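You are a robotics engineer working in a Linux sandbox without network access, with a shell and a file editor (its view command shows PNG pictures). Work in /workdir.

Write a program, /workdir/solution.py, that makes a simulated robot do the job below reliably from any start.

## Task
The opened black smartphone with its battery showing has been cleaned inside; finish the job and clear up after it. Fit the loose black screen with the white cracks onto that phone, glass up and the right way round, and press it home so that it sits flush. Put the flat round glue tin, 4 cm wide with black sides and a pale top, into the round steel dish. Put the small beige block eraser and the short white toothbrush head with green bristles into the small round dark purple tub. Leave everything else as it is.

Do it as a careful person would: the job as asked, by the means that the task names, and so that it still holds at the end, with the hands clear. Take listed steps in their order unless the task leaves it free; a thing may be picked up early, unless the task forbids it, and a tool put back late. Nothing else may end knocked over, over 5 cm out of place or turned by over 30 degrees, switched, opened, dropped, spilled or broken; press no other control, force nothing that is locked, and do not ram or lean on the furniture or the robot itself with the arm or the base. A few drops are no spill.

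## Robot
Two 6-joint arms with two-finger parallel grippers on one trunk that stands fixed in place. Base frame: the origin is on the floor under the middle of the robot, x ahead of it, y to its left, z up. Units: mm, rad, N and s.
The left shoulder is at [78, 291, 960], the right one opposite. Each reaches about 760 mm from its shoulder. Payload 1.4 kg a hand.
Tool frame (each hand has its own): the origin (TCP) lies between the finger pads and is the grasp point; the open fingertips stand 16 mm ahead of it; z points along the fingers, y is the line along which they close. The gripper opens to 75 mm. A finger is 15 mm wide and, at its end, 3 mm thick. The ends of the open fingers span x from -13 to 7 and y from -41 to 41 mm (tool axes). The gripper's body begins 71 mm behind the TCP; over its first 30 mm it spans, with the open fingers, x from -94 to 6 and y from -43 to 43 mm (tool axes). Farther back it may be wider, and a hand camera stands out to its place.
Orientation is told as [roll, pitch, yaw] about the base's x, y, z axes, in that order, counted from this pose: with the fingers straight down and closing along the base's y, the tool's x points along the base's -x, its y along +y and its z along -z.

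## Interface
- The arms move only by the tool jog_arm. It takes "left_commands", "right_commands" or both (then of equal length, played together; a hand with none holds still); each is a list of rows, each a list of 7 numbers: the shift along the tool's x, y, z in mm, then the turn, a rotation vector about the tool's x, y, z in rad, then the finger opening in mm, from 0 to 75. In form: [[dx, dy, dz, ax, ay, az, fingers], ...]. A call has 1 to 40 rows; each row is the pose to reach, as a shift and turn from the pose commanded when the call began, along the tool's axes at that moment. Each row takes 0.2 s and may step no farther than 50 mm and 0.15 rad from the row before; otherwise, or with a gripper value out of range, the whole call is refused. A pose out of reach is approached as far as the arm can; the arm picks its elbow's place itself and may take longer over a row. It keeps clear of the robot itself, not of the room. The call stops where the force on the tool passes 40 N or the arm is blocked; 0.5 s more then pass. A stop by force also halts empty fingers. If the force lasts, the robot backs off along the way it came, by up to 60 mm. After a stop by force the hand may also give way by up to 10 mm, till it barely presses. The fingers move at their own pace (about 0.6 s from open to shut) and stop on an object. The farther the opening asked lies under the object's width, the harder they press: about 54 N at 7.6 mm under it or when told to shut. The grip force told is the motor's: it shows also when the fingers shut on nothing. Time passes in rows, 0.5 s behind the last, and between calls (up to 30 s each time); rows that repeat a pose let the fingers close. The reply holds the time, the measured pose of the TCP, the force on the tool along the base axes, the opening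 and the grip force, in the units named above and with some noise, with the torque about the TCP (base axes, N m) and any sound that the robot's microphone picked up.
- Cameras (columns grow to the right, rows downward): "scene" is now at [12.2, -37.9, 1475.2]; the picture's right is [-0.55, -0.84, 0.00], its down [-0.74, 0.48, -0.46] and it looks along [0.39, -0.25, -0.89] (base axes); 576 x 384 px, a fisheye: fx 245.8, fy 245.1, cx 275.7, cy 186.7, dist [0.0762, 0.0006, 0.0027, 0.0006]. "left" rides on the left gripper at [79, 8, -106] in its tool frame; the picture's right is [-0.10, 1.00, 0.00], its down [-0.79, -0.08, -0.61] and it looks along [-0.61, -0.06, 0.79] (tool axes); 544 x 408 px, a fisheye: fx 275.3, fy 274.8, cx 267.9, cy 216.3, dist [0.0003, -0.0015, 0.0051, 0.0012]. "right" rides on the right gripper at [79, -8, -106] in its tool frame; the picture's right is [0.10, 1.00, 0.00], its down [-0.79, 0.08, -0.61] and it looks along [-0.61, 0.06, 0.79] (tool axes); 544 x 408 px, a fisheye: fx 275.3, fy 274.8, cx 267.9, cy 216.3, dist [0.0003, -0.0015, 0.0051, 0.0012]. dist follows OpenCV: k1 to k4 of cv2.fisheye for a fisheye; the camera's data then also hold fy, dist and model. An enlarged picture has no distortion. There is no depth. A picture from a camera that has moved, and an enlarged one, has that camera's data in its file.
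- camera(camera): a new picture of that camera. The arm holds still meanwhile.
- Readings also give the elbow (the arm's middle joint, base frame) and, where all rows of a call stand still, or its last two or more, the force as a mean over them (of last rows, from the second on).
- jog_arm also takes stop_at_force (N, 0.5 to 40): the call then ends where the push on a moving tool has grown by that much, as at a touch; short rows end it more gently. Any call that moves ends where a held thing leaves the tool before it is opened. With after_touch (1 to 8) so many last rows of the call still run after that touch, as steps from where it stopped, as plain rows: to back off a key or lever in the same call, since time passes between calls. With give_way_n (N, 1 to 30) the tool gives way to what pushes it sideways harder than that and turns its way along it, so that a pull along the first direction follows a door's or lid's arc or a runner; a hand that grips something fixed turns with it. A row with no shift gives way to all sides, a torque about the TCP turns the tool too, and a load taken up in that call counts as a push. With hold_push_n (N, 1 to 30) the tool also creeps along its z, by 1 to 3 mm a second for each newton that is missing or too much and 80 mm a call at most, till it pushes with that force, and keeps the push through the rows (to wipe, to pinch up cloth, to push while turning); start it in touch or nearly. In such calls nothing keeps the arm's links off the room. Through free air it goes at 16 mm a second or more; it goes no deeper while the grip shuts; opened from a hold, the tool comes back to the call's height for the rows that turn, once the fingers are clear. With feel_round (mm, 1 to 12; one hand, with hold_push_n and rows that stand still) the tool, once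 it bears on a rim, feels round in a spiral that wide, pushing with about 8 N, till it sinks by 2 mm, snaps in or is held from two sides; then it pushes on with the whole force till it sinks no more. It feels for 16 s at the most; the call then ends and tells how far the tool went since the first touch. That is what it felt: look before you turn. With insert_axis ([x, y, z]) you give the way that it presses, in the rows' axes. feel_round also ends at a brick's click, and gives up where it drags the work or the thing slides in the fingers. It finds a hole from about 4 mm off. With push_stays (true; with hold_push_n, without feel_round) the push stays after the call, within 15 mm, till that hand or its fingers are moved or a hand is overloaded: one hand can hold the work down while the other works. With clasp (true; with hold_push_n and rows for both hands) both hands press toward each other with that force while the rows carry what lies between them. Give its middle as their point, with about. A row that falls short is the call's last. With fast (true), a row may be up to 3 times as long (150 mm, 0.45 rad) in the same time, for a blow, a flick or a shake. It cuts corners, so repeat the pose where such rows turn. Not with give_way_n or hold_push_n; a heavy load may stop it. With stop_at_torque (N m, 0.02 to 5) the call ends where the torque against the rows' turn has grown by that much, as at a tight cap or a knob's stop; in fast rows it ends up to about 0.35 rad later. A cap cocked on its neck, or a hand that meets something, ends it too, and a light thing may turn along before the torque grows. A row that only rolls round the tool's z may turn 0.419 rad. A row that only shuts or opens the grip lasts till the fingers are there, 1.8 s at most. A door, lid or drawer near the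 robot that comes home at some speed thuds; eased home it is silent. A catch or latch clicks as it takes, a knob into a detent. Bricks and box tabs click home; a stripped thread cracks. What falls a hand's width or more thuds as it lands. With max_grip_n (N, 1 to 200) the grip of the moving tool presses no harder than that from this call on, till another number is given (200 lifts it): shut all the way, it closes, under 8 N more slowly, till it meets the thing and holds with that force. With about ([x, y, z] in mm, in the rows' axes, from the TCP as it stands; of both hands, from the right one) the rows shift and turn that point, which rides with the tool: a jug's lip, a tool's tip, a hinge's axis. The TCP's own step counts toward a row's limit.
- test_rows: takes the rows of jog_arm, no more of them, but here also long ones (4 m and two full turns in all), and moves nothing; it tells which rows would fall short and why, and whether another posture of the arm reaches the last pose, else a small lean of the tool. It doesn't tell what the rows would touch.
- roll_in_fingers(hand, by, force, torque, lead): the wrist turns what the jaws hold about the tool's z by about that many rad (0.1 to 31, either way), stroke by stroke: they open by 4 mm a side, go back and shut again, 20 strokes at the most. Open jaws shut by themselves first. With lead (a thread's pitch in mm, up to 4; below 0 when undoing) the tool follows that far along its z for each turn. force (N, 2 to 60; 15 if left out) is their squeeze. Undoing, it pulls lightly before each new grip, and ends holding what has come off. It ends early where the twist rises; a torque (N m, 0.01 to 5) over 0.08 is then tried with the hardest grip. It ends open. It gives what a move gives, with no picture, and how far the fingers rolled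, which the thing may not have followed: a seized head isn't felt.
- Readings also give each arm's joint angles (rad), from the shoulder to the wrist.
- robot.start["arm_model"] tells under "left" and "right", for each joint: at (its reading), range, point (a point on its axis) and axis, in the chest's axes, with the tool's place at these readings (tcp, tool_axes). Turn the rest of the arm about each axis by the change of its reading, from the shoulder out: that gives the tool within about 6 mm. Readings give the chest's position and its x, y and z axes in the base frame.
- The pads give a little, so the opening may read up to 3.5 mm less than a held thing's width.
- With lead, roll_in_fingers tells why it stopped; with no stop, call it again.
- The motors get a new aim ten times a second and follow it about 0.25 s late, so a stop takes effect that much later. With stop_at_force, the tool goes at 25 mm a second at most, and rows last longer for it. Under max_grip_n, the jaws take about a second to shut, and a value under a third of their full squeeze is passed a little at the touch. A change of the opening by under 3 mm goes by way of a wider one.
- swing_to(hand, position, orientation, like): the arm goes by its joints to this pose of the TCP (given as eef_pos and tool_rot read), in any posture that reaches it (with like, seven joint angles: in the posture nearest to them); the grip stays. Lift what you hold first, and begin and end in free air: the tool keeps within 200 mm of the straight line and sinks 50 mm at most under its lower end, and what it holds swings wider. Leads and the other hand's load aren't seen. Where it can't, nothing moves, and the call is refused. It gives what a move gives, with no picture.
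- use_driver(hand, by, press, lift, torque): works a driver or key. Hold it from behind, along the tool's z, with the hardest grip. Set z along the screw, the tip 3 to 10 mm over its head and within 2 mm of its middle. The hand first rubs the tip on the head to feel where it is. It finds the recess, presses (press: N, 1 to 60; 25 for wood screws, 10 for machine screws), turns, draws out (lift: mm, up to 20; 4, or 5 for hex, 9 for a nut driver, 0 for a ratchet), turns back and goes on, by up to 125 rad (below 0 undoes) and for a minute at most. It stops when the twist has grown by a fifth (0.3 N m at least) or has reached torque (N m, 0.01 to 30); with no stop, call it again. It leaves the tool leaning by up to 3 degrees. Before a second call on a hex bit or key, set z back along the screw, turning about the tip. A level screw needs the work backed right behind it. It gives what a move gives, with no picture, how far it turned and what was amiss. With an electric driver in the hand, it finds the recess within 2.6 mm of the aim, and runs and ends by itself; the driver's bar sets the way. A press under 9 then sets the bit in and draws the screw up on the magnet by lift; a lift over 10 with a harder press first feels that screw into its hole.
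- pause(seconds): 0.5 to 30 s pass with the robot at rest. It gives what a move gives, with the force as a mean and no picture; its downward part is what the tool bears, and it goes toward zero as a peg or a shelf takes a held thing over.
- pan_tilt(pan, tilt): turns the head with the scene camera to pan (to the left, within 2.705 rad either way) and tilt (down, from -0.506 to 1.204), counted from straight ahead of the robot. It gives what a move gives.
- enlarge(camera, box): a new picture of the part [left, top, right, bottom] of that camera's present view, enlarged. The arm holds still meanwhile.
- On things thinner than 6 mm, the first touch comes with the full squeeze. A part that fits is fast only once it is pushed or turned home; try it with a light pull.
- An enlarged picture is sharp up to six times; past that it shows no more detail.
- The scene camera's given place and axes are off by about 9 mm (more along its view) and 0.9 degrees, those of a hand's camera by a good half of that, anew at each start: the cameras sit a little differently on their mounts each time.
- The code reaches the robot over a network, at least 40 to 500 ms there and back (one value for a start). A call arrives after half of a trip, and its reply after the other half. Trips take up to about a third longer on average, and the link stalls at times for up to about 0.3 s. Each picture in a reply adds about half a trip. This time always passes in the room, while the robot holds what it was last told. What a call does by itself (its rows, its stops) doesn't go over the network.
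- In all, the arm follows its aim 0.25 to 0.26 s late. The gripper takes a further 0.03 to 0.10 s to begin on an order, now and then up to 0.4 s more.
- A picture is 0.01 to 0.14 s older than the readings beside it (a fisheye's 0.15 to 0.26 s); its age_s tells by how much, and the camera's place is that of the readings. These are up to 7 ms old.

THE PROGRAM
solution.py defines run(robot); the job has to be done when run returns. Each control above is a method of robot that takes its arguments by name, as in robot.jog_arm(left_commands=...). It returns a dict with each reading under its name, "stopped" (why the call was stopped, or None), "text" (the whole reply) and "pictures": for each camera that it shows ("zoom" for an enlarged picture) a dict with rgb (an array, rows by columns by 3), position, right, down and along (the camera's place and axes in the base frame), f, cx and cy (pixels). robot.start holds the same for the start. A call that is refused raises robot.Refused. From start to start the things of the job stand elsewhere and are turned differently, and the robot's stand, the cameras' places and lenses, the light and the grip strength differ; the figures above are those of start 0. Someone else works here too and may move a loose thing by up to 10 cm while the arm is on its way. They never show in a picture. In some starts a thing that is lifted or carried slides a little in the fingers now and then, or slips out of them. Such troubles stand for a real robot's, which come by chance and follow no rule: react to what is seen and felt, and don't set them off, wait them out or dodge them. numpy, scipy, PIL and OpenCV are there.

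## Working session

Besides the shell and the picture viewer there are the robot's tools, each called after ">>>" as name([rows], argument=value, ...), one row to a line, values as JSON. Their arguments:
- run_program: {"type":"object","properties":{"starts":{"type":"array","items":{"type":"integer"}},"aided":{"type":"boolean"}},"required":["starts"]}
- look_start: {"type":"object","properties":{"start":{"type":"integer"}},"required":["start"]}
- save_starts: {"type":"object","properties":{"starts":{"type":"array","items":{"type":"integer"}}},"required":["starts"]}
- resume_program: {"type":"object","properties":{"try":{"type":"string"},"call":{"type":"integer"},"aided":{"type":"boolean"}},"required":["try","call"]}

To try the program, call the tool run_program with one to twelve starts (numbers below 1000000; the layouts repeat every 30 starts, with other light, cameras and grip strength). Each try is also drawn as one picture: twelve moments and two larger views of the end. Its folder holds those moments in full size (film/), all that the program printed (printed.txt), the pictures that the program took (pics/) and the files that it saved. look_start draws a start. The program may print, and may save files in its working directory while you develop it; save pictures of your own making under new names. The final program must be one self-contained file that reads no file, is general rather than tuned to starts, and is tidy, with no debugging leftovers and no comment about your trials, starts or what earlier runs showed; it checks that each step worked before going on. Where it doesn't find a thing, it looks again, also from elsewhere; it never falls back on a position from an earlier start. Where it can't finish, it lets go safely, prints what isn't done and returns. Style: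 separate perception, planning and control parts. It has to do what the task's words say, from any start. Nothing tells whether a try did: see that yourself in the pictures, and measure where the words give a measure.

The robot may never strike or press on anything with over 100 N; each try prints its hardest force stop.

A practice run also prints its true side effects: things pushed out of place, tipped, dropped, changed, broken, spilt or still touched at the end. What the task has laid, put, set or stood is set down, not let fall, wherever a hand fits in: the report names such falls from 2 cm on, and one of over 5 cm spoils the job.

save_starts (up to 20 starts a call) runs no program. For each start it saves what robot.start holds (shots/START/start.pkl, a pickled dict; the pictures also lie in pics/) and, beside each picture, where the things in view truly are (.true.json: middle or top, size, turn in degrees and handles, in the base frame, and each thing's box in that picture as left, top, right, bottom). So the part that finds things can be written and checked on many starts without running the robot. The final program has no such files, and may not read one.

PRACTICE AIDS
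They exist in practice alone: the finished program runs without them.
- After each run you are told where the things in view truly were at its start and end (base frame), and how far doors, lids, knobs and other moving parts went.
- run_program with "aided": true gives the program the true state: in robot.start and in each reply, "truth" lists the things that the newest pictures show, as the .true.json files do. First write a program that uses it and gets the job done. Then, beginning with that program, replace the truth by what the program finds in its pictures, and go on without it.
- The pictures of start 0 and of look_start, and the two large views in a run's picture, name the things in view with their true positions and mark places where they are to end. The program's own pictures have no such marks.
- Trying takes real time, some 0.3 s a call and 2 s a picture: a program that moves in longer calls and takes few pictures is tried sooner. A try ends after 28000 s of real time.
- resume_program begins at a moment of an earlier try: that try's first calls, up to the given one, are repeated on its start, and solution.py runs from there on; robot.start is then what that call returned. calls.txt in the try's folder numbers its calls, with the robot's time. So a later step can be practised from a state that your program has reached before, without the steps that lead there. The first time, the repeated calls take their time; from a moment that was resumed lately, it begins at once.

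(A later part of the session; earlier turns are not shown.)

```bash
cd /workdir; ls -R runs/004_start0 | head -60; cut -c1-700 runs/004_start0/printed.txt | head -120; cat runs/004_start0/calls.txt
```

```text
runs/004_start0:
calls.txt
film
film.png
pics
printed.txt
solution.py

runs/004_start0/film:
00_0s.png
01_0s.png
02_2s.png
03_2s.png
04_2s.png
05_2s.png
06_7s.png
07_7s.png
08_7s.png
09_7s.png
10_8s.png
11_8s.png

runs/004_start0/pics:
000_left.json
000_left.png
000_right.json
000_right.png
000_scene.json
000_scene.png
002_scene.json
002_scene.png
003_zoom.json
003_zoom.png
004_zoom.json
004_zoom.png
005_zoom.json
005_zoom.png
006_zoom.json
006_zoom.png
007_zoom.json
007_zoom.png
008_left.json
008_left.png
009_zoom.json
009_zoom.png
010_zoom.json
010_zoom.png
clock: 1.6
left_eef_pos: [289.7, 167.9, 986.2]
left_tool_rot: [0.003, -0.007, -0.002]
left_ft_force: [0.1, 0.4, 0.2]
left_wrist_torque: [0.0, 0.03, -0.01]
left_width: 75.1
left_grasp_force: 0.1
left_joint angles: [0.452, 0.117, 0.0, 1.676, 1.346, 1.578, 0.452]
left_elbow: [106.1, 278.0, 1222.0]
right_eef_pos: [270.4, -445.4, 985.1]
right_tool_rot: [-0.005, 0.0, 0.002]
right_ft_force: [-0.1, -0.1, 0.3]
right_wrist_torque: [-0.01, 0.04, 0.0]
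right_width: 75.1
right_grasp_force: 0.1
right_joint angles: [-0.515, 0.077, 0.0, 1.724, 1.337, 1.576, -0.517]
right_elbow: [95.0, -320.0, 1223.1]
chest position: [0.1, -0.2, 959.9]
chest axes: [[1.0, 0.0, 0.0], [0.0, 1.0, 0.0], [0.0, 0.0, 1.0]]
head pan, tilt: [0.0, 1.002] dict_keys(['stopped', 'text', 'clock', 'left_eef_pos', 'left_tool_rot', 'left_ft_force', 'left_wrist_torque', 'left_width', 'left_grasp_force', 'left_joint angles', 'left_elbow', 'right_eef_pos', 'right_tool_rot', 'right_ft_force', 'right_wrist_torque', 'right_width', 'right_grasp_force', 'right_joint angles', 'right_elbow', 'chest position', 'chest axes', 'head pan, tilt', 'truth', 'pictures']) dict_keys([])
taken
2.47 times; it has an f, cx and cy of its own {'position': array([  30.5,   -0. , 1481.9]), 'right': array([ 1.e-04, -1.e+00,  0.e+00]), 'down': array([-8.424e-01, -1.000e-04, -5.389e-01]), 'along': array([ 0.5389,  0.    , -0.8424]), 'f': 606.3, 'cx': 290.0, 'cy': 275.8, 'age_s': 0.162, 'rgb': (576, 576, 3)}
4.65 times; it has an f, cx and cy of its own {'position': array([  30.5,   -0. , 1481.9]), 'right': array([ 1.e-04, -1.e+00,  0.e+00]), 'down': array([-8.424e-01, -1.000e-04, -5.389e-01]), 'along': array([ 0.5389,  0.    , -0.8424]), 'f': 1143.4, 'cx': 231.8, 'cy': 203.3, 'age_s': 0.176, 'rgb': (576, 576, 3)}
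5.85 times; it has an f, cx and cy of its own {'position': array([  30.5,   -0. , 1481.9]), 'right': array([ 1.e-04, -1.e+00,  0.e+00]), 'down': array([-8.424e-01, -1.000e-04, -5.389e-01]), 'along': array([ 0.5389,  0.    , -0.8424]), 'f': 1438.6, 'cx': 200.6, 'cy': 419.5, 'age_s': 0.168, 'rgb': (576, 576, 3)}
5.80 times; it has an f, cx and cy of its own {'position': array([  30.5,   -0. , 1481.9]), 'right': array([ 1.e-04, -1.e+00,  0.e+00]), 'down': array([-8.424e-01, -1.000e-04, -5.389e-01]), 'along': array([ 0.5389,  0.    , -0.8424]), 'f': 1426.5, 'cx': 347.0, 'cy': 514.5, 'age_s': 0.192, 'rgb': (576, 576, 3)}
4.64 times; it has an f, cx and cy of its own {'position': array([  30.5,   -0. , 1481.9]), 'right': array([ 1.e-04, -1.e+00,  0.e+00]), 'down': array([-8.424e-01, -1.000e-04, -5.389e-01]), 'along': array([ 0.5389,  0.    , -0.8424]), 'f': 1140.1, 'cx': 428.8, 'cy': 271.6, 'age_s': 0.164, 'rgb': (576, 576, 3)}
2.51 times; it has an f, cx and cy of its own {'position': array([ 210.1,  175.8, 1092. ]), 'right': array([0.0991, 0.995 , 0.0042]), 'down': array([ 0.7827, -0.0805,  0.6172]), 'along': array([ 0.6145, -0.0579, -0.7868]), 'f': 690.2, 'cx': 660.0, 'cy': 315.9, 'age_s': 0.175, 'rgb': (544, 544, 3)}
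3.17 times; it has an f, cx and cy of its own {'position': array([ 210.1,  175.8, 1092. ]), 'right': array([0.0991, 0.995 , 0.0042]), 'down': array([ 0.7827, -0.0805,  0.6172]), 'along': array([ 0.6145, -0.0579, -0.7868]), 'f': 873.7, 'cx': 403.3, 'cy': 247.9, 'age_s': 0.177, 'rgb': (544, 544, 3)}
clock: 7.4
left_eef_pos: [288.6, 169.0, 1015.9]
left_tool_rot: [0.002, -0.009, -0.002]
left_ft_force: [-0.5, 0.1, -0.6]
left_wrist_torque: [0.0, -0.03, 0.01]
left_width: 75.1
left_grasp_force: 0.0
left_joint angles: [0.452, 0.117, 0.0, 1.559, 1.459, 1.578, 0.45]
left_elbow: [106.1, 278.0, 1222.0]
right_eef_pos: [270.4, -445.4, 985.1]
right_tool_rot: [-0.005, 0.0, 0.002]
right_ft_force: [-0.8, -0.2, 0.1]
right_wrist_torque: [0.01, 0.01, -0.03]
right_width: 75.1
right_grasp_force: 0.1
right_joint angles: [-0.517, 0.077, 0.0, 1.724, 1.337, 1.576, -0.517]
right_elbow: [95.0, -320.0, 1223.1]
left joints allow a turn about the tool's z of: [2.618, -1.571]
chest position: [0.1, -0.2, 959.9]
chest axes: [[1.0, 0.0, 0.0], [0.0, 1.0, 0.0], [0.0, 0.0, 1.0]]
head pan, tilt: [0.0, 1.002] dict_keys(['stopped', 'text', 'clock', 'left_eef_pos', 'left_tool_rot', 'left_ft_force', 'left_wrist_torque', 'left_width', 'left_grasp_force', 'left_joint angles', 'left_elbow', 'right_eef_pos', 'right_tool_rot', 'right_ft_force', 'right_wrist_torque', 'right_width', 'right_grasp_force', 'right_joint angles', 'right_elbow', "left joints allow a turn about the tool's z of", 'chest position', 'chest axes', 'head pan, tilt', 'truth', 'pictures']) dict_keys([])
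{'stopped': None, 'text': 'left hand would fall short: row 1, 2 (row 1: joint 4 at its end (1 is at the shoulder); short by 90.0 mm and 0.0 rad; no clear posture reaches the last pose from here)', 'left hand would fall short': 'row 1, 2 (row 1: joint 4 at its end (1 is at the shoulder); short by 90.0 mm and 0.0 rad; no clear posture reaches the last pose from here)', 'truth': [{'name': 'cracked phone', 'centre': [459.0, -44.0, 766.0], 'size': [158.0, 72.0, 7.0], 'yaw': -93.0, 'tilt': 0, 'foot_top_z': [763.0, 770.0]}, {'name': 'UV glue tin', 'centre': [465.0, 95.0, 768.0], 'size': [42.0, 42.0, 11.0], 'yaw': -90.0, 'tilt': 0, 'foot_top_z': [763.0, 774.0]}, {'name': 'screw dish', 'top': [658.0,
['Refused', '_answer', '_n', 'start']
1 1.6 s pan_tilt
2 1.9 s camera
3 2.3 s enlarge
4 2.8 s enlarge
5 3.3 s enlarge
6 3.8 s enlarge
7 4.4 s enlarge
8 4.8 s camera
9 5.3 s enlarge
10 5.8 s enlarge
11 7.4 s jog_arm
12 7.8 s test_rows
```

View /workdir/runs/004_start0/film.png

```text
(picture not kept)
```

```bash
cd /workdir; cat > mont.py <<'E'
import sys,cv2,numpy as np
def mont(files,out,cols=3,size=None):
    ims=[cv2.imread(f) if isinstance(f,str) else f for f in files]
    if size: ims=[cv2.resize(i,(size,int(size*i.shape[0]/i.shape[1])),interpolation=cv2.INTER_AREA if size<i.shape[1] else cv2.INTER_CUBIC) for i in ims]
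    h=max(i.shape[0] for i in ims);w=max(i.shape[1] for i in ims)
    rows=(len(ims)+cols-1)//cols
    M=np.zeros((rows*h,cols*w,3),np.uint8)
    for k,i in enumerate(ims):
        if i.ndim==2:i=cv2.cvtColor(i,cv2.COLOR_GRAY2BGR)
        M[k//cols*h:k//cols*h+i.shape[0],k%cols*w:k%cols*w+i.shape[1]]=i
    cv2.imwrite(out,M)
if __name__=='__main__':
    mont(sys.argv[4:],sys.argv[1],int(sys.argv[2]),int(sys.argv[3]) or None)
E
mkdir -p v; python3 mont.py v/a.png 2 0 runs/004_start0/pics/00{3,4,5,6}_zoom.png;  python3 mont.py v/b.png 2 0 runs/004_start0/pics/0{07,09,10}_zoom.png runs/004_start0/pics/008_left.png
```

```text
(no output)
```

View /workdir/v/a.png

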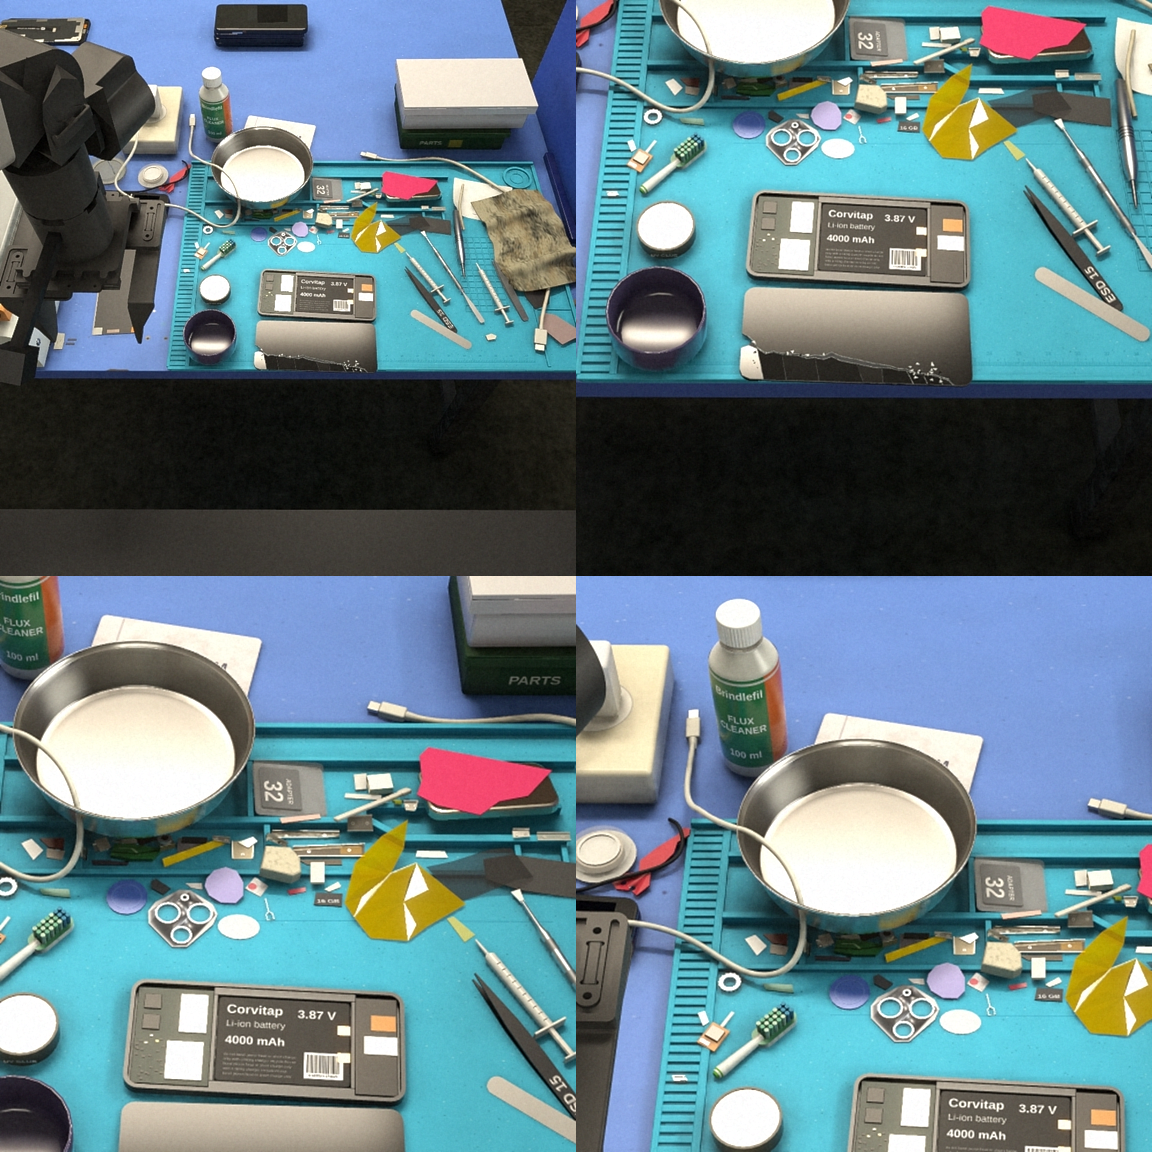

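View /workdir/v/b.png

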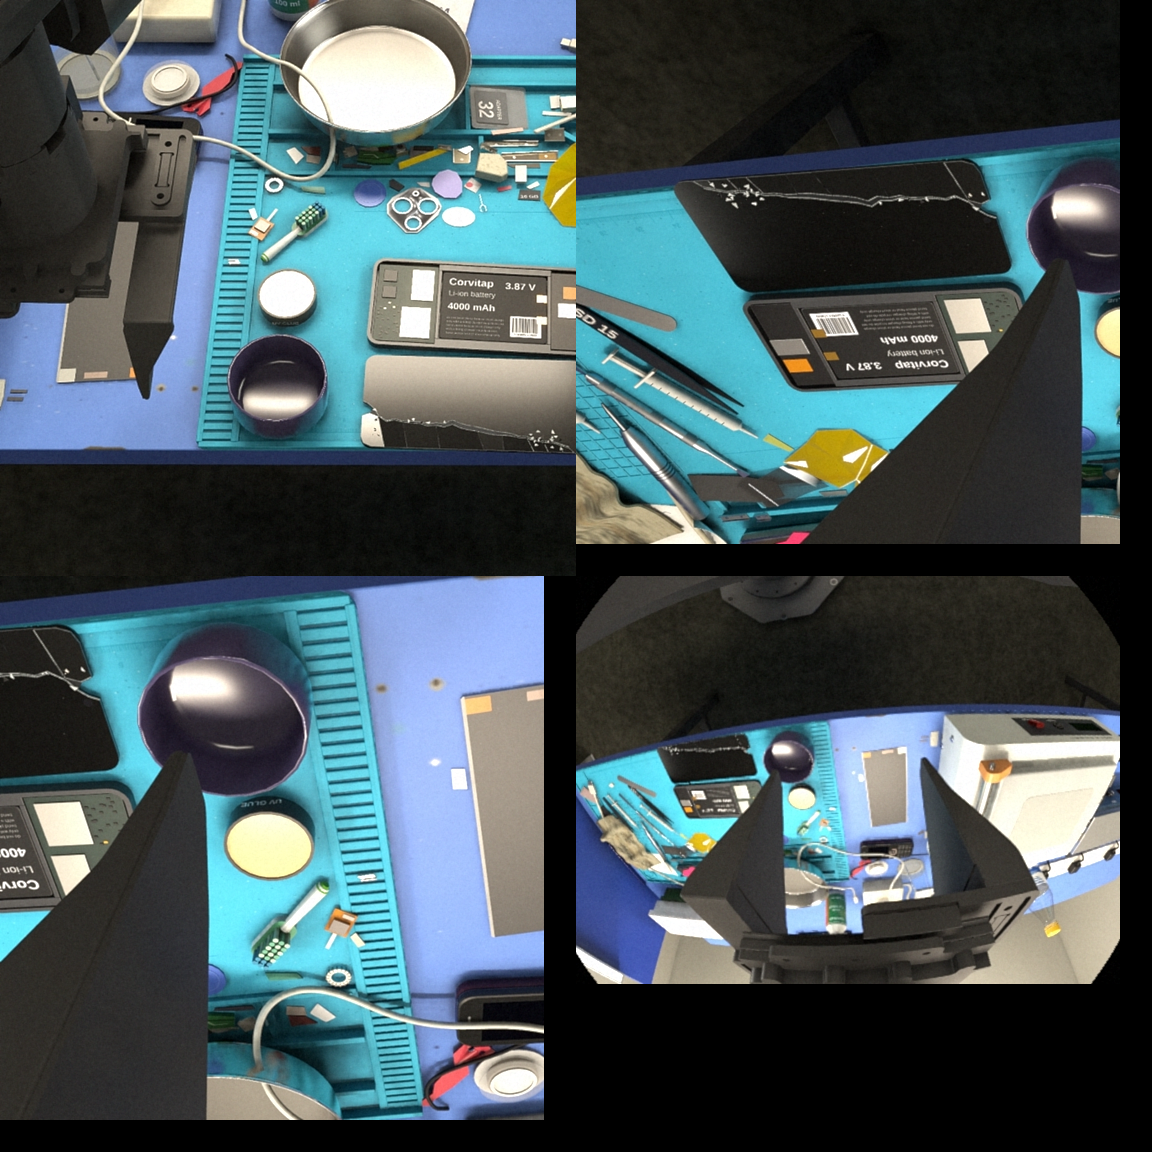

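```bash
cd /workdir
python3 - <<'E'
import pickle,cv2,numpy as np
from mont import mont
ims=[]
for s in range(0,30,1):
    d=pickle.load(open(f'shots/{s}/start.pkl','rb'))
    ims.append(cv2.cvtColor(d['pictures']['left']['rgb'],cv2.COLOR_RGB2BGR)[100:330,60:400])
    p=d['pictures']['left'];q=d['pictures']['scene']
    if s<8: print(s,p['f'],p['cx'],p['cy'],p['dist'],q['f'],q['cx'],q['cy'],q['dist'],p['rgb'].shape,q['rgb'].shape)
mont(ims,'v/a.png',5,260)
E
```

```text
0 275.3 267.9 216.3 [ 0.0003 -0.0015  0.0051  0.0012] 245.8 275.7 186.7 [0.0762 0.0006 0.0027 0.0006] (408, 544, 3) (384, 576, 3)
1 275.3 267.9 216.3 [ 0.0003 -0.0015  0.0051  0.0012] 245.8 275.7 186.7 [0.0762 0.0006 0.0027 0.0006] (408, 544, 3) (384, 576, 3)
2 275.3 267.9 216.3 [ 0.0003 -0.0015  0.0051  0.0012] 245.8 275.7 186.7 [0.0762 0.0006 0.0027 0.0006] (408, 544, 3) (384, 576, 3)
3 275.3 267.9 216.3 [ 0.0003 -0.0015  0.0051  0.0012] 245.8 275.7 186.7 [0.0762 0.0006 0.0027 0.0006] (408, 544, 3) (384, 576, 3)
4 275.3 267.9 216.3 [ 0.0003 -0.0015  0.0051  0.0012] 245.8 275.7 186.7 [0.0762 0.0006 0.0027 0.0006] (408, 544, 3) (384, 576, 3)
5 275.3 267.9 216.3 [ 0.0003 -0.0015  0.0051  0.0012] 245.8 275.7 186.7 [0.0762 0.0006 0.0027 0.0006] (408, 544, 3) (384, 576, 3)
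6 275.3 267.9 216.3 [ 0.0003 -0.0015  0.0051  0.0012] 245.8 275.7 186.7 [0.0762 0.0006 0.0027 0.0006] (408, 544, 3) (384, 576, 3)
7 275.3 267.9 216.3 [ 0.0003 -0.0015  0.0051  0.0012] 245.8 275.7 186.7 [0.0762 0.0006 0.0027 0.0006] (408, 544, 3) (384, 576, 3)
```

View /workdir/v/a.png

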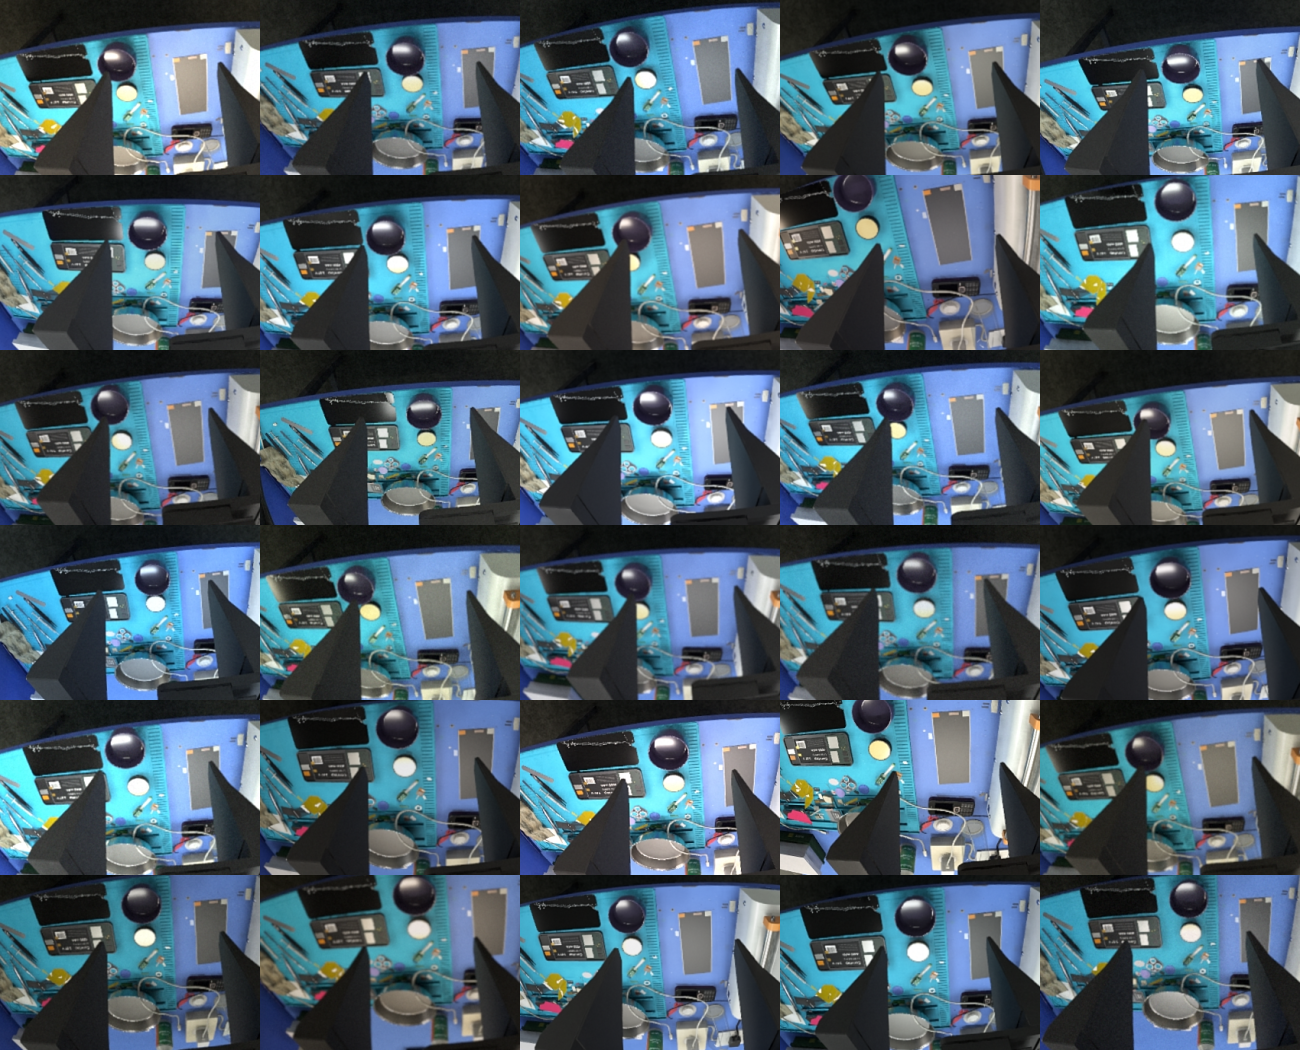

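```bash
cd /workdir; mkdir -p parts; cat > parts/base0.py <<'E'
import numpy as np, cv2, pickle
from scipy.spatial.transform import Rotation as Rot
np.set_printoptions(precision=3,suppress=True,linewidth=200)
DOWN=np.diag([-1.,1.,-1.])
def pose(R,p):
    T=np.eye(4);T[:3,:3]=R;T[:3,3]=p;return T
def inv(T):
    return pose(T[:3,:3].T,-T[:3,:3].T@T[:3,3])
def rotv(v): return Rot.from_rotvec(v).as_matrix()
def logr(R): return Rot.from_matrix(R).as_rotvec()
def rpy(r): return Rot.from_euler('xyz',r).as_matrix()@DOWN
def tool(r,h): return pose(rpy(r[h+'_tool_rot']),r[h+'_eef_pos'])
def cam_pose(p):
    R=np.array([p['right'],p['down'],p['along']]).T
    return pose(Rot.from_matrix(R).as_matrix(),p['position'])
def proj(p,X):
    d=np.array(X,float)-p['position']
    c=np.array([d@p['right'],d@p['down'],d@p['along']])
    if 'dist' not in p: return np.array([p['cx']+p['f']*c[0]/c[2],p['cy']+p['f']*c[1]/c[2]])
    r=np.hypot(c[0],c[1]);th=np.arctan2(r,c[2]);k=p['dist']
    td=th*(1+k[0]*th**2+k[1]*th**4+k[2]*th**6+k[3]*th**8)
    return np.array([p['cx']+p['f']*td*c[0]/r,p['cy']+p['fy']*td*c[1]/r])
class Kin:
    def __init__(s,start,h):
        m=start['arm_model'][h];idx=[0,1,3,4,5,6];s.idx=idx
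        s.at=np.array(m['at'])[idx];s.rng=np.array(m['range'])[idx]
        s.pt=np.array(m['point'])[idx]+np.array([0,0,960.]);s.ax=np.array(m['axis'])[idx]
        s.ax/=np.linalg.norm(s.ax,axis=1)[:,None]
        s.T0=pose(Rot.from_matrix(np.array(m['tool_axes']).T).as_matrix(),np.array(m['tcp'])+[0,0,960.])
    def fk(s,q,jac=False):
        T=np.eye(4);A=[];P=[]
        for i in range(6):
            A.append(T[:3,:3]@s.ax[i]);P.append(T[:3,:3]@s.pt[i]+T[:3,3])
            R=rotv(s.ax[i]*(q[i]-s.at[i]));T=T@pose(R,s.pt[i]-R@s.pt[i])
        T=T@s.T0
        if not jac: return T
        A=np.array(A);P=np.array(P)
        return T,np.vstack([np.cross(A,T[:3,3]-P).T,A.T])
    def ik(s,T,q):
        q=np.array(q,float)
        for _ in range(60):
            F,J=s.fk(q,True)
            e=np.r_[T[:3,3]-F[:3,3],200*logr(T[:3,:3]@F[:3,:3].T)];J=J*np.array([1,1,1,200,200,200])[:,None]
            if np.abs(e).max()<1e-3:break
            d=np.linalg.solve(J.T@J+25*np.eye(6),J.T@e);d*=min(1,0.3/np.abs(d).max())
            q=np.clip(q+d,s.rng[:,0],s.rng[:,1])
        return q,np.linalg.norm(e)
def rows_between(D,w,step=30,turn=0.12,n=None):
    v=logr(D[:3,:3]);p=D[:3,3]
    n=n or int(max(1,np.ceil(np.linalg.norm(p)/step),np.ceil(np.linalg.norm(v)/turn)))
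    return [[*map(float,p*k/n),*map(float,v*k/n),float(w)] for k in range(1,n+1)]
def goto(robot,r,h,T,w=75,**k):
    rows=rows_between(inv(tool(r,h))@T,w)
    return robot.jog_arm(**{h+'_commands':rows+[rows[-1]]},**k)
def zoom_at(robot,cam,p,X,half):
    u,v=proj(p,X)
    return robot.enlarge(camera=cam,box=[int(u-half),int(v-half),int(u+half),int(v+half)])
def ori(yaw,tilt=0):
    return rotv([0,0,yaw])@rotv([0,-tilt,0])@DOWN
E
cat > parts/e1.py <<'E'
def run(robot):
    r=robot.pan_tilt(pan=0.0,tilt=0.9)
    h='left';K=Kin(robot.start,h)
    for R,P,w in [(ori(-np.pi/2),[300,0,1100],75),(ori(-np.pi/2)@rotv([0.9,0,0]),[300,0,1200],75),(ori(0,1.0),[400,0,1200],75),(ori(0,0.0),[300,0,1130],30)]:
        T=pose(R,P)
        q,e=K.ik(T,np.array(r[h+'_joint angles'])[K.idx]);print(q,e)
        r=goto(robot,r,h,T,w); print(r['stopped'],r[h+'_eef_pos'],r[h+'_tool_rot'],r[h+'_joint angles'])
        p=robot.camera(camera='scene')['pictures']['scene']
        X=tool(r,h)@[0,0,-45,1]
        zoom_at(robot,'scene',p,X[:3],60)
    p=robot.camera(camera='left')['pictures']['left']
    # precision test
    T=pose(ori(-np.pi/2),[400,0,900])
    r=goto(robot,r,h,T,75)
    log=[]
    for ax in range(3):
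        for sgn in (1,-1):
            for k in range(8):
                d=np.zeros(6);d[ax]=sgn*1.5
                r=robot.jog_arm(left_commands=[[*d,75]])
                print(ax,sgn,r[h+'_eef_pos'],r[h+'_tool_rot'],r[h+'_joint angles'],r[h+'_ft_force'],r['clock'])
E
cat parts/base0.py parts/e1.py > solution.py
```

```text
(no output)
```

>>> run_program(starts=[0])

```text
start 0: the program ran to its end; ended at 68 s after 63 calls; force stops 0; side effects: none; picture: runs/005_start0/film.png
truly, at the start (base frame, mm): cracked phone middle [459.0, -44.0, 766.0], turned -93.0 degrees; UV glue tin middle [465.0, 95.0, 768.0], turned -90.0 degrees; screw dish top [658.0, 35.0, 784.0], turned -90.0 degrees; rubber eraser middle [581.0, -55.0, 773.0], turned -90.0 degrees; screw tub middle [386.0, 94.0, 781.0], turned 5.0 degrees; toothbrush head middle [523.0, 94.0, 769.0], turned -43.0 degrees; tape wad middle [391.0, 292.0, 761.0], turned -90.0 degrees; abrasive pad middle [408.0, -363.0, 767.0], turned -91.0 degrees; data plug middle [391.0, -330.0, 768.0], turned 165.0 degrees; backlight panel middle [476.0, 225.0, 761.0], turned -177.0 degrees; glue crumb middle [397.0, -269.0, 764.0], turned -90.0 degrees; laminator power switch middle [347.0, 425.0, 809.0], turned to -12.0 degrees (shut -12.0, open 12.0); back film middle [469.0, -346.0, 766.0], turned -90.0 degrees; cracked screen middle [383.0, -40.0, 765.0], turned -92.0 degrees; flux syringe plunger middle [437.0, -290.0, 766.0], slid to 0.0 (shut 0.0, open 19.0); steel tweezers arm middle [463.0, -308.0, 767.0], turned to 3.0 degrees (shut 3.0, open 0.0)
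truly, at the end (base frame, mm): cracked phone middle [459.0, -44.0, 766.0], turned -93.0 degrees; UV glue tin middle [465.0, 95.0, 768.0], turned -90.0 degrees; screw dish top [658.0, 35.0, 784.0], turned -90.0 degrees; rubber eraser middle [581.0, -55.0, 773.0], turned -90.0 degrees; screw tub middle [386.0, 94.0, 781.0], turned 5.0 degrees; toothbrush head middle [523.0, 94.0, 769.0], turned -43.0 degrees; cracked screen middle [383.0, -40.0, 765.0], turned -92.0 degrees; phone battery middle [458.0, -54.0, 766.0], turned -93.0 degrees; plastic disc middle [541.0, -30.0, 763.0], turned -90.0 degrees; camera bezel middle [547.0, 4.0, 764.0], turned -90.0 degrees; round pry pick middle [563.0, 38.0, 764.0], turned -90.0 degrees; plastic pry disc middle [570.0, -21.0, 766.0], turned -90.0 degrees; plastic shim middle [570.0, 18.0, 764.0], turned -90.0 degrees; pull tab middle [571.0, -2.0, 763.0], turned -90.0 degrees; charging port flex middle [534.0, 116.0, 766.0], turned -118.0 degrees; moisture tab middle [571.0, -41.0, 763.0], turned -102.0 degrees
truly, parts that move: laminator power switch turns from -12 (shut) to 12 (open) degrees: -12 at the start, -12 to -12 on the way, -12 at the end; flux syringe plunger slides from 0 (shut) to 19 (open) mm: 0 at the start, 0 to 0 on the way, 0 at the end; steel tweezers arm turns from 3 (shut) to 0 (open) degrees: 3 at the start, 3 to 3 on the way, 3 at the end; black tweezers arm turns from 3 (shut) to 0 (open) degrees: 3 at the start, 3 to 3 on the way, 3 at the end
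 -1 [406.4, -0.4, 892.0] [-0.01, 0.014, -1.569] [0.784, 1.0, 0.0, 0.695, 1.464, 1.574, -0.785] [5.7, -5.3, 0.0] 47.0
1 -1 [405.7, -0.5, 891.3] [-0.008, 0.014, -1.571] [0.785, 0.993, 0.0, 0.712, 1.452, 1.574, -0.785] [5.9, -5.5, 0.7] 48.0
1 -1 [404.9, -0.3, 891.4] [-0.008, 0.014, -1.571] [0.785, 0.988, 0.0, 0.719, 1.45, 1.574, -0.785] [4.9, -3.9, -0.4] 49.0
1 -1 [403.2, 0.9, 890.7] [-0.01, 0.016, -1.569] [0.785, 0.974, 0.0, 0.752, 1.435, 1.574, -0.784] [-1.5, 1.1, -0.8] 50.2
1 -1 [402.2, -0.1, 890.7] [-0.01, 0.014, -1.571] [0.789, 0.972, 0.0, 0.752, 1.435, 1.574, -0.78] [5.0, -2.7, -1.1] 51.2
2 1 [402.3, -0.1, 890.3] [-0.009, 0.012, -1.571] [0.789, 0.969, 0.0, 0.761, 1.426, 1.574, -0.782] [6.8, -6.5, 1.8] 52.3
2 1 [401.8, 0.2, 888.3] [-0.009, 0.014, -1.571] [0.789, 0.965, 0.0, 0.775, 1.417, 1.574, -0.78] [5.2, -6.1, 0.9] 53.3
2 1 [401.4, 0.2, 887.4] [-0.009, 0.014, -1.571] [0.791, 0.962, 0.0, 0.785, 1.41, 1.574, -0.78] [2.2, 0.1, 0.3] 54.3
2 1 [401.7, 0.2, 886.2] [-0.009, 0.012, -1.571] [0.789, 0.962, 0.0, 0.791, 1.405, 1.574, -0.78] [9.8, -10.1, 0.4] 55.4
2 1 [401.8, 0.3, 885.1] [-0.007, 0.012, -1.569] [0.789, 0.96, 0.0, 0.799, 1.396, 1.574, -0.78] [9.9, -10.1, 2.1] 56.5
2 1 [401.5, -0.2, 883.9] [-0.007, 0.012, -1.571] [0.791, 0.96, 0.0, 0.803, 1.393, 1.574, -0.78] [6.3, -5.3, 0.9] 57.6
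2 1 [402.0, -0.7, 882.7] [-0.005, 0.01, -1.571] [0.791, 0.96, 0.0, 0.806, 1.388, 1.574, -0.78] [6.0, -4.2, 0.4] 58.6
2 1 [401.1, -0.1, 880.3] [-0.009, 0.012, -1.571] [0.791, 0.958, 0.0, 0.82, 1.377, 1.574, -0.78] [9.5, -7.5, 1.3] 59.6
2 -1 [400.9, 0.4, 880.8] [-0.009, 0.014, -1.571] [0.791, 0.958, 0.0, 0.819, 1.382, 1.574, -0.78] [4.1, -3.4, 0.0] 60.6
2 -1 [400.7, 0.7, 881.1] [-0.011, 0.016, -1.571] [0.791, 0.958, 0.0, 0.819, 1.384, 1.574, -0.78] [1.1, 0.4, -1.4] 61.6
2 -1 [400.4, 0.6, 882.0] [-0.011, 0.016, -1.571] [0.791, 0.958, 0.0, 0.815, 1.388, 1.574, -0.78] [0.1, 1.2, -2.2] 62.7
2 -1 [400.2, 1.2, 882.9] [-0.012, 0.016, -1.571] [0.791, 0.958, 0.0, 0.813, 1.393, 1.574, -0.78] [-0.1, -0.1, -1.5] 63.7
2 -1 [400.1, 1.3, 883.4] [-0.012, 0.018, -1.571] [0.791, 0.958, 0.0, 0.812, 1.395, 1.574, -0.78] [1.4, 0.9, -1.6] 64.8
2 -1 [400.8, 0.4, 887.3] [-0.009, 0.012, -1.571] [0.791, 0.956, 0.0, 0.794, 1.405, 1.574, -0.78] [-0.6, 0.5, -1.1] 65.8
2 -1 [401.3, -0.3, 891.6] [-0.005, 0.009, -1.571] [0.791, 0.956, 0.0, 0.777, 1.417, 1.574, -0.78] [-1.3, 1.7, -1.5] 66.8
2 -1 [401.1, 0.2, 892.2] [-0.007, 0.01, -1.571] [0.791, 0.956, 0.0, 0.775, 1.422, 1.574, -0.78] [-1.0, 2.2, -1.7] 67.9
```

```bash
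cd /workdir; head -42 runs/005_start0/printed.txt; python3 mont.py v/a.png 2 0 runs/005_start0/pics/*_zoom.png
```

```text
[ 0.963  0.615  0.476  1.436  1.573 -0.612] 170.86733662523298
None [292.9, 110.0, 1025.1] [0.003, -0.014, -0.552] [0.67, 0.284, 0.0, 1.316, 1.527, 1.576, 0.119]
[ 0.666  0.773  0.116  1.536  0.901 -0.89 ] 293.70360654495704
None [292.7, 109.7, 1024.3] [0.002, -0.01, -0.56] [0.67, 0.288, 0.0, 1.316, 1.527, 1.573, 0.11]
[0.93  0.577 0.338 1.471 2.311 0.623] 6.644295428877357
None [394.6, 6.4, 1196.2] [0.009, -0.963, -0.038] [0.916, 0.583, 0.0, 0.302, 1.52, 2.262, 0.607]
[0.809 0.596 0.335 1.463 1.566 0.819] 202.24358739196813
None [394.0, 5.3, 1193.4] [0.009, -0.953, -0.037] [0.918, 0.592, 0.0, 0.293, 1.531, 2.258, 0.616]
0 1 [402.4, -0.2, 897.5] [0.004, 0.002, -1.562] [0.789, 0.949, 0.0, 0.766, 1.424, 1.574, -0.773] [-6.4, 7.4, -1.2] 18.8
0 1 [401.6, 0.3, 895.6] [0.0, 0.005, -1.564] [0.789, 0.948, 0.0, 0.777, 1.421, 1.574, -0.775] [4.4, -4.1, 0.6] 19.8
0 1 [401.3, 2.0, 893.7] [-0.005, 0.01, -1.564] [0.787, 0.948, 0.0, 0.785, 1.419, 1.574, -0.777] [3.6, -4.7, 0.7] 20.8
0 1 [400.2, 3.7, 891.6] [-0.009, 0.015, -1.565] [0.787, 0.942, 0.0, 0.805, 1.412, 1.574, -0.778] [6.1, -5.5, 1.0] 21.8
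0 1 [399.5, 4.6, 892.0] [-0.009, 0.014, -1.567] [0.787, 0.932, 0.0, 0.822, 1.403, 1.574, -0.78] [4.9, -5.5, 0.2] 22.9
0 1 [399.6, 6.7, 892.3] [-0.009, 0.014, -1.567] [0.784, 0.923, 0.0, 0.836, 1.398, 1.574, -0.784] [5.0, -6.2, 0.4] 23.9
0 1 [399.9, 8.0, 892.0] [-0.009, 0.014, -1.567] [0.78, 0.918, 0.0, 0.848, 1.391, 1.574, -0.787] [9.0, -9.9, 1.1] 25.1
0 1 [399.7, 9.7, 892.9] [-0.007, 0.012, -1.567] [0.778, 0.908, 0.0, 0.864, 1.386, 1.574, -0.789] [8.6, -10.4, 2.0] 26.1
0 -1 [399.3, 9.8, 892.4] [-0.009, 0.014, -1.567] [0.778, 0.908, 0.0, 0.866, 1.384, 1.574, -0.789] [1.1, -1.3, 0.1] 27.1
0 -1 [398.3, 8.6, 892.7] [-0.009, 0.014, -1.571] [0.782, 0.908, 0.0, 0.864, 1.386, 1.574, -0.789] [-2.1, 3.1, -2.8] 28.1
0 -1 [400.9, 7.3, 896.2] [0.0, 0.005, -1.569] [0.78, 0.908, 0.0, 0.848, 1.389, 1.574, -0.789] [-2.4, 2.9, -2.1] 29.2
0 -1 [401.9, 5.4, 899.5] [0.007, -0.002, -1.571] [0.782, 0.909, 0.0, 0.833, 1.395, 1.574, -0.789] [-6.1, 5.5, -2.1] 30.3
0 -1 [402.4, 4.2, 901.1] [0.009, -0.004, -1.571] [0.782, 0.911, 0.0, 0.82, 1.4, 1.574, -0.789] [-5.9, 4.9, -2.1] 31.4
0 -1 [403.2, 3.4, 901.5] [0.009, -0.004, -1.571] [0.784, 0.92, 0.0, 0.805, 1.408, 1.574, -0.787] [-6.1, 7.1, -2.1] 32.4
0 -1 [403.5, 2.0, 901.0] [0.009, -0.004, -1.571] [0.784, 0.929, 0.0, 0.791, 1.414, 1.574, -0.785] [-5.0, 5.6, -1.8] 33.4
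0 -1 [402.7, 0.5, 900.9] [0.009, -0.004, -1.571] [0.789, 0.934, 0.0, 0.78, 1.419, 1.574, -0.782] [-8.0, 8.8, -2.5] 34.5
1 1 [404.2, -0.4, 901.6] [0.009, -0.004, -1.569] [0.787, 0.942, 0.0, 0.761, 1.428, 1.574, -0.784] [-8.4, 8.6, -1.2] 35.5
1 1 [404.9, -1.0, 902.0] [0.009, -0.004, -1.569] [0.787, 0.953, 0.0, 0.742, 1.44, 1.574, -0.784] [-6.2, 8.7, -1.8] 36.6
1 1 [405.8, -1.4, 901.9] [0.009, -0.004, -1.569] [0.785, 0.962, 0.0, 0.726, 1.445, 1.574, -0.784] [-5.5, 5.5, -1.4] 37.6
1 1 [407.5, -1.2, 901.9] [0.009, -0.004, -1.567] [0.784, 0.97, 0.0, 0.71, 1.454, 1.574, -0.784] [-9.5, 7.8, -2.8] 38.7
1 1 [408.2, -2.5, 902.0] [0.009, -0.005, -1.567] [0.784, 0.979, 0.0, 0.693, 1.459, 1.574, -0.784] [-6.9, 6.4, -3.2] 39.7
1 1 [409.3, -2.4, 900.9] [0.009, -0.004, -1.567] [0.782, 0.99, 0.0, 0.677, 1.468, 1.574, -0.785] [-10.5, 9.1, -2.0] 40.7
1 1 [410.1, -2.6, 901.8] [0.009, -0.004, -1.567] [0.782, 0.993, 0.0, 0.667, 1.473, 1.574, -0.785] [-10.9, 9.9, -2.3] 41.8
1 1 [411.2, -2.9, 900.7] [0.009, -0.004, -1.567] [0.78, 1.0, 0.0, 0.658, 1.475, 1.574, -0.787] [-6.3, 5.4, -1.4] 42.8
1 -1 [411.0, -2.9, 900.8] [0.009, -0.004, -1.567] [0.78, 1.0, 0.0, 0.656, 1.477, 1.574, -0.787] [-4.1, 4.0, -2.4] 43.9
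1 -1 [410.8, -2.9, 900.3] [0.007, -0.004, -1.567] [0.78, 1.0, 0.0, 0.658, 1.475, 1.574, -0.787] [1.5, -2.0, 0.7] 44.9
1 -1 [408.7, -1.2, 896.0] [-0.002, 0.007, -1.567] [0.782, 1.0, 0.0, 0.677, 1.47, 1.574, -0.787] [2.5, -4.0, 0.2] 46.0
1 -1 [406.4, -0.4, 892.0] [-0.01, 0.014, -1.569] [0.784, 1.0, 0.0, 0.695, 1.464, 1.574, -0.785] [5.7, -5.3, 0.0] 47.0
1 -1 [405.7, -0.5, 891.3] [-0.008, 0.014, -1.571] [0.785, 0.993, 0.0, 0.712, 1.452, 1.574, -0.785] [5.9, -5.5, 0.7] 48.0
1 -1 [404.9, -0.3, 891.4] [-0.008, 0.014, -1.571] [0.785, 0.988, 0.0, 0.719, 1.45, 1.574, -0.785] [4.9, -3.9, -0.4] 49.0
1 -1 [403.2, 0.9, 890.7] [-0.01, 0.016, -1.569] [0.785, 0.974, 0.0, 0.752, 1.435, 1.574, -0.784] [-1.5, 1.1, -0.8] 50.2
1 -1 [402.2, -0.1, 890.7] [-0.01, 0.014, -1.571] [0.789, 0.972, 0.0, 0.752, 1.435, 1.574, -0.78] [5.0, -2.7, -1.1] 51.2
2 1 [402.3, -0.1, 890.3] [-0.009, 0.012, -1.571] [0.789, 0.969, 0.0, 0.761, 1.426, 1.574, -0.782] [6.8, -6.5, 1.8] 52.3
2 1 [401.8, 0.2, 888.3] [-0.009, 0.014, -1.571] [0.789, 0.965, 0.0, 0.775, 1.417, 1.574, -0.78] [5.2, -6.1, 0.9] 53.3
```

View /workdir/v/a.png

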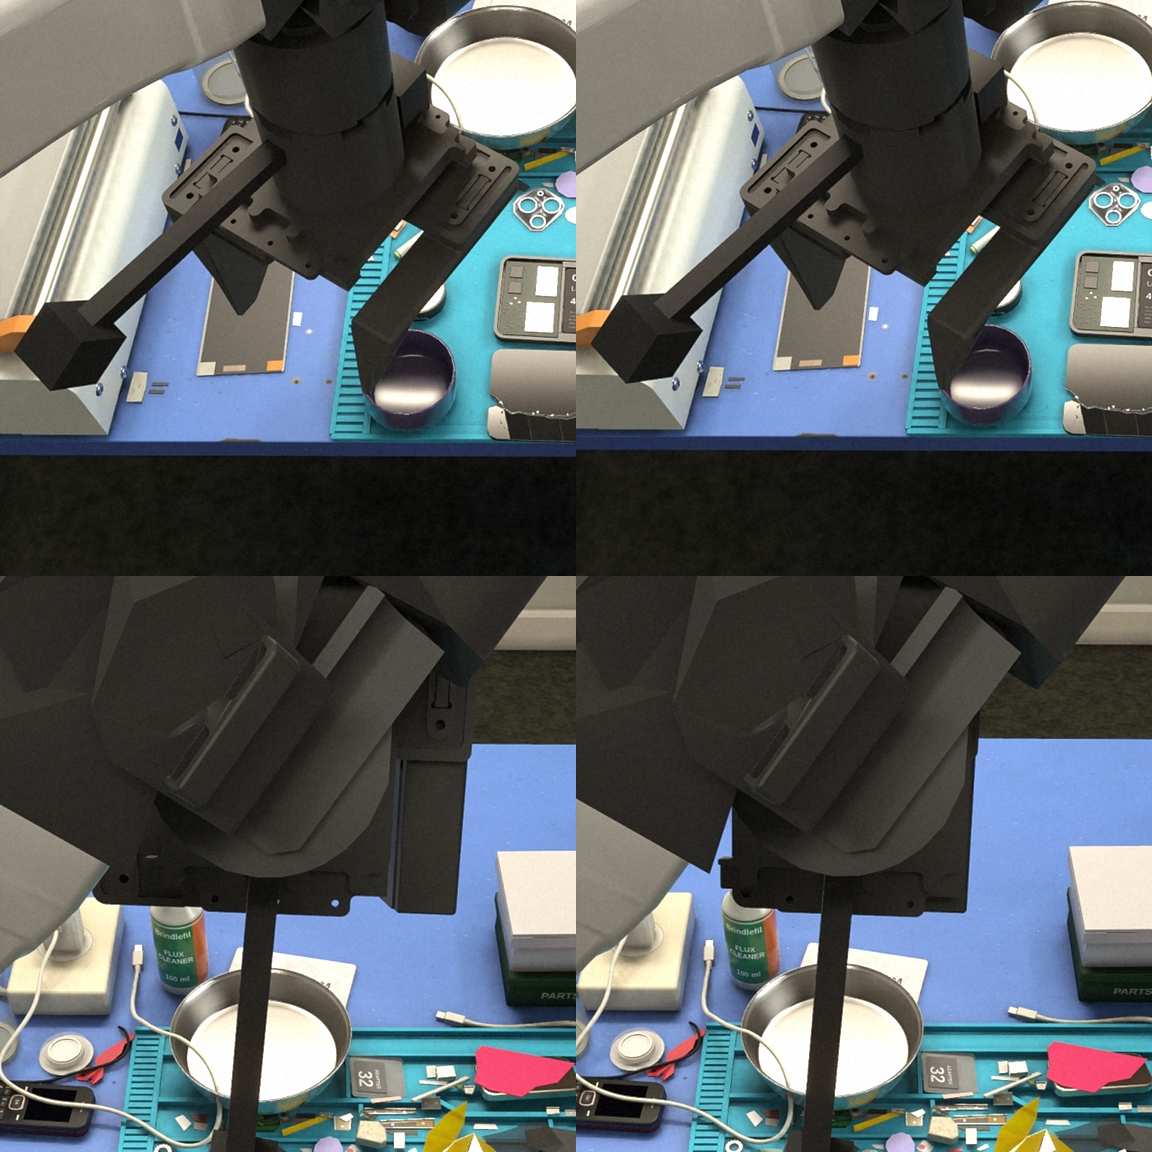

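```bash
cd /workdir; cat > parts/e2.py <<'E'
def run(robot):
    r=robot.pan_tilt(pan=-0.7,tilt=0.8)
    robot.enlarge(camera='scene',box=[180,70,400,290])
    r=robot.pan_tilt(pan=0.7,tilt=0.8)
    robot.enlarge(camera='scene',box=[160,70,380,290])
    K={h:Kin(robot.start,h) for h in ('left','right')}
    log=[]
    def go(h,R,P,w=75):
        nonlocal r
        T=pose(R,P)
        q,e=K[h].ik(T,np.array(r[h+'_joint angles'])[K[h].idx]);print(h,P,q,e)
        if e>1: return
        r=goto(robot,r,h,T,w); print('   ',r['stopped'],r[h+'_eef_pos'],r[h+'_tool_rot'])
    def look(h,X,half):
        p=robot.camera(camera=h)['pictures'][h]
        z=zoom_at(robot,h,p,X,half)
        log.append((z,p))
    go('left',ori(0),[340,60,900])
    go('right',ori(np.pi/2,0.7),[340,-90,930])
    look('right',tool(r,'left')[:3,3]+[20,0,30],75)
    go('left',ori(-np.pi/2),[340,60,900],50)
    look('right',tool(r,'left')[:3,3]+[0,0,30],75)
    go('right',ori(0.5),[300,-200,950])
    go('left',ori(-np.pi/2),[420,-40,860])
    look('left',[420,-40,765],130)
    go('left',ori(-np.pi/2),[459,-44,800])
    look('left',[459,20,770],75)
    look('left',[459,-100,770],60)
    go('left',ori(-np.pi/2),[383,-40,800])
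    look('left',[383,20,765],75)
    look('left',[383,-100,765],60)
    pickle.dump(log,open('log.pkl','wb'))
E
cat parts/base0.py parts/e2.py > solution.py
```

```text
(no output)
```

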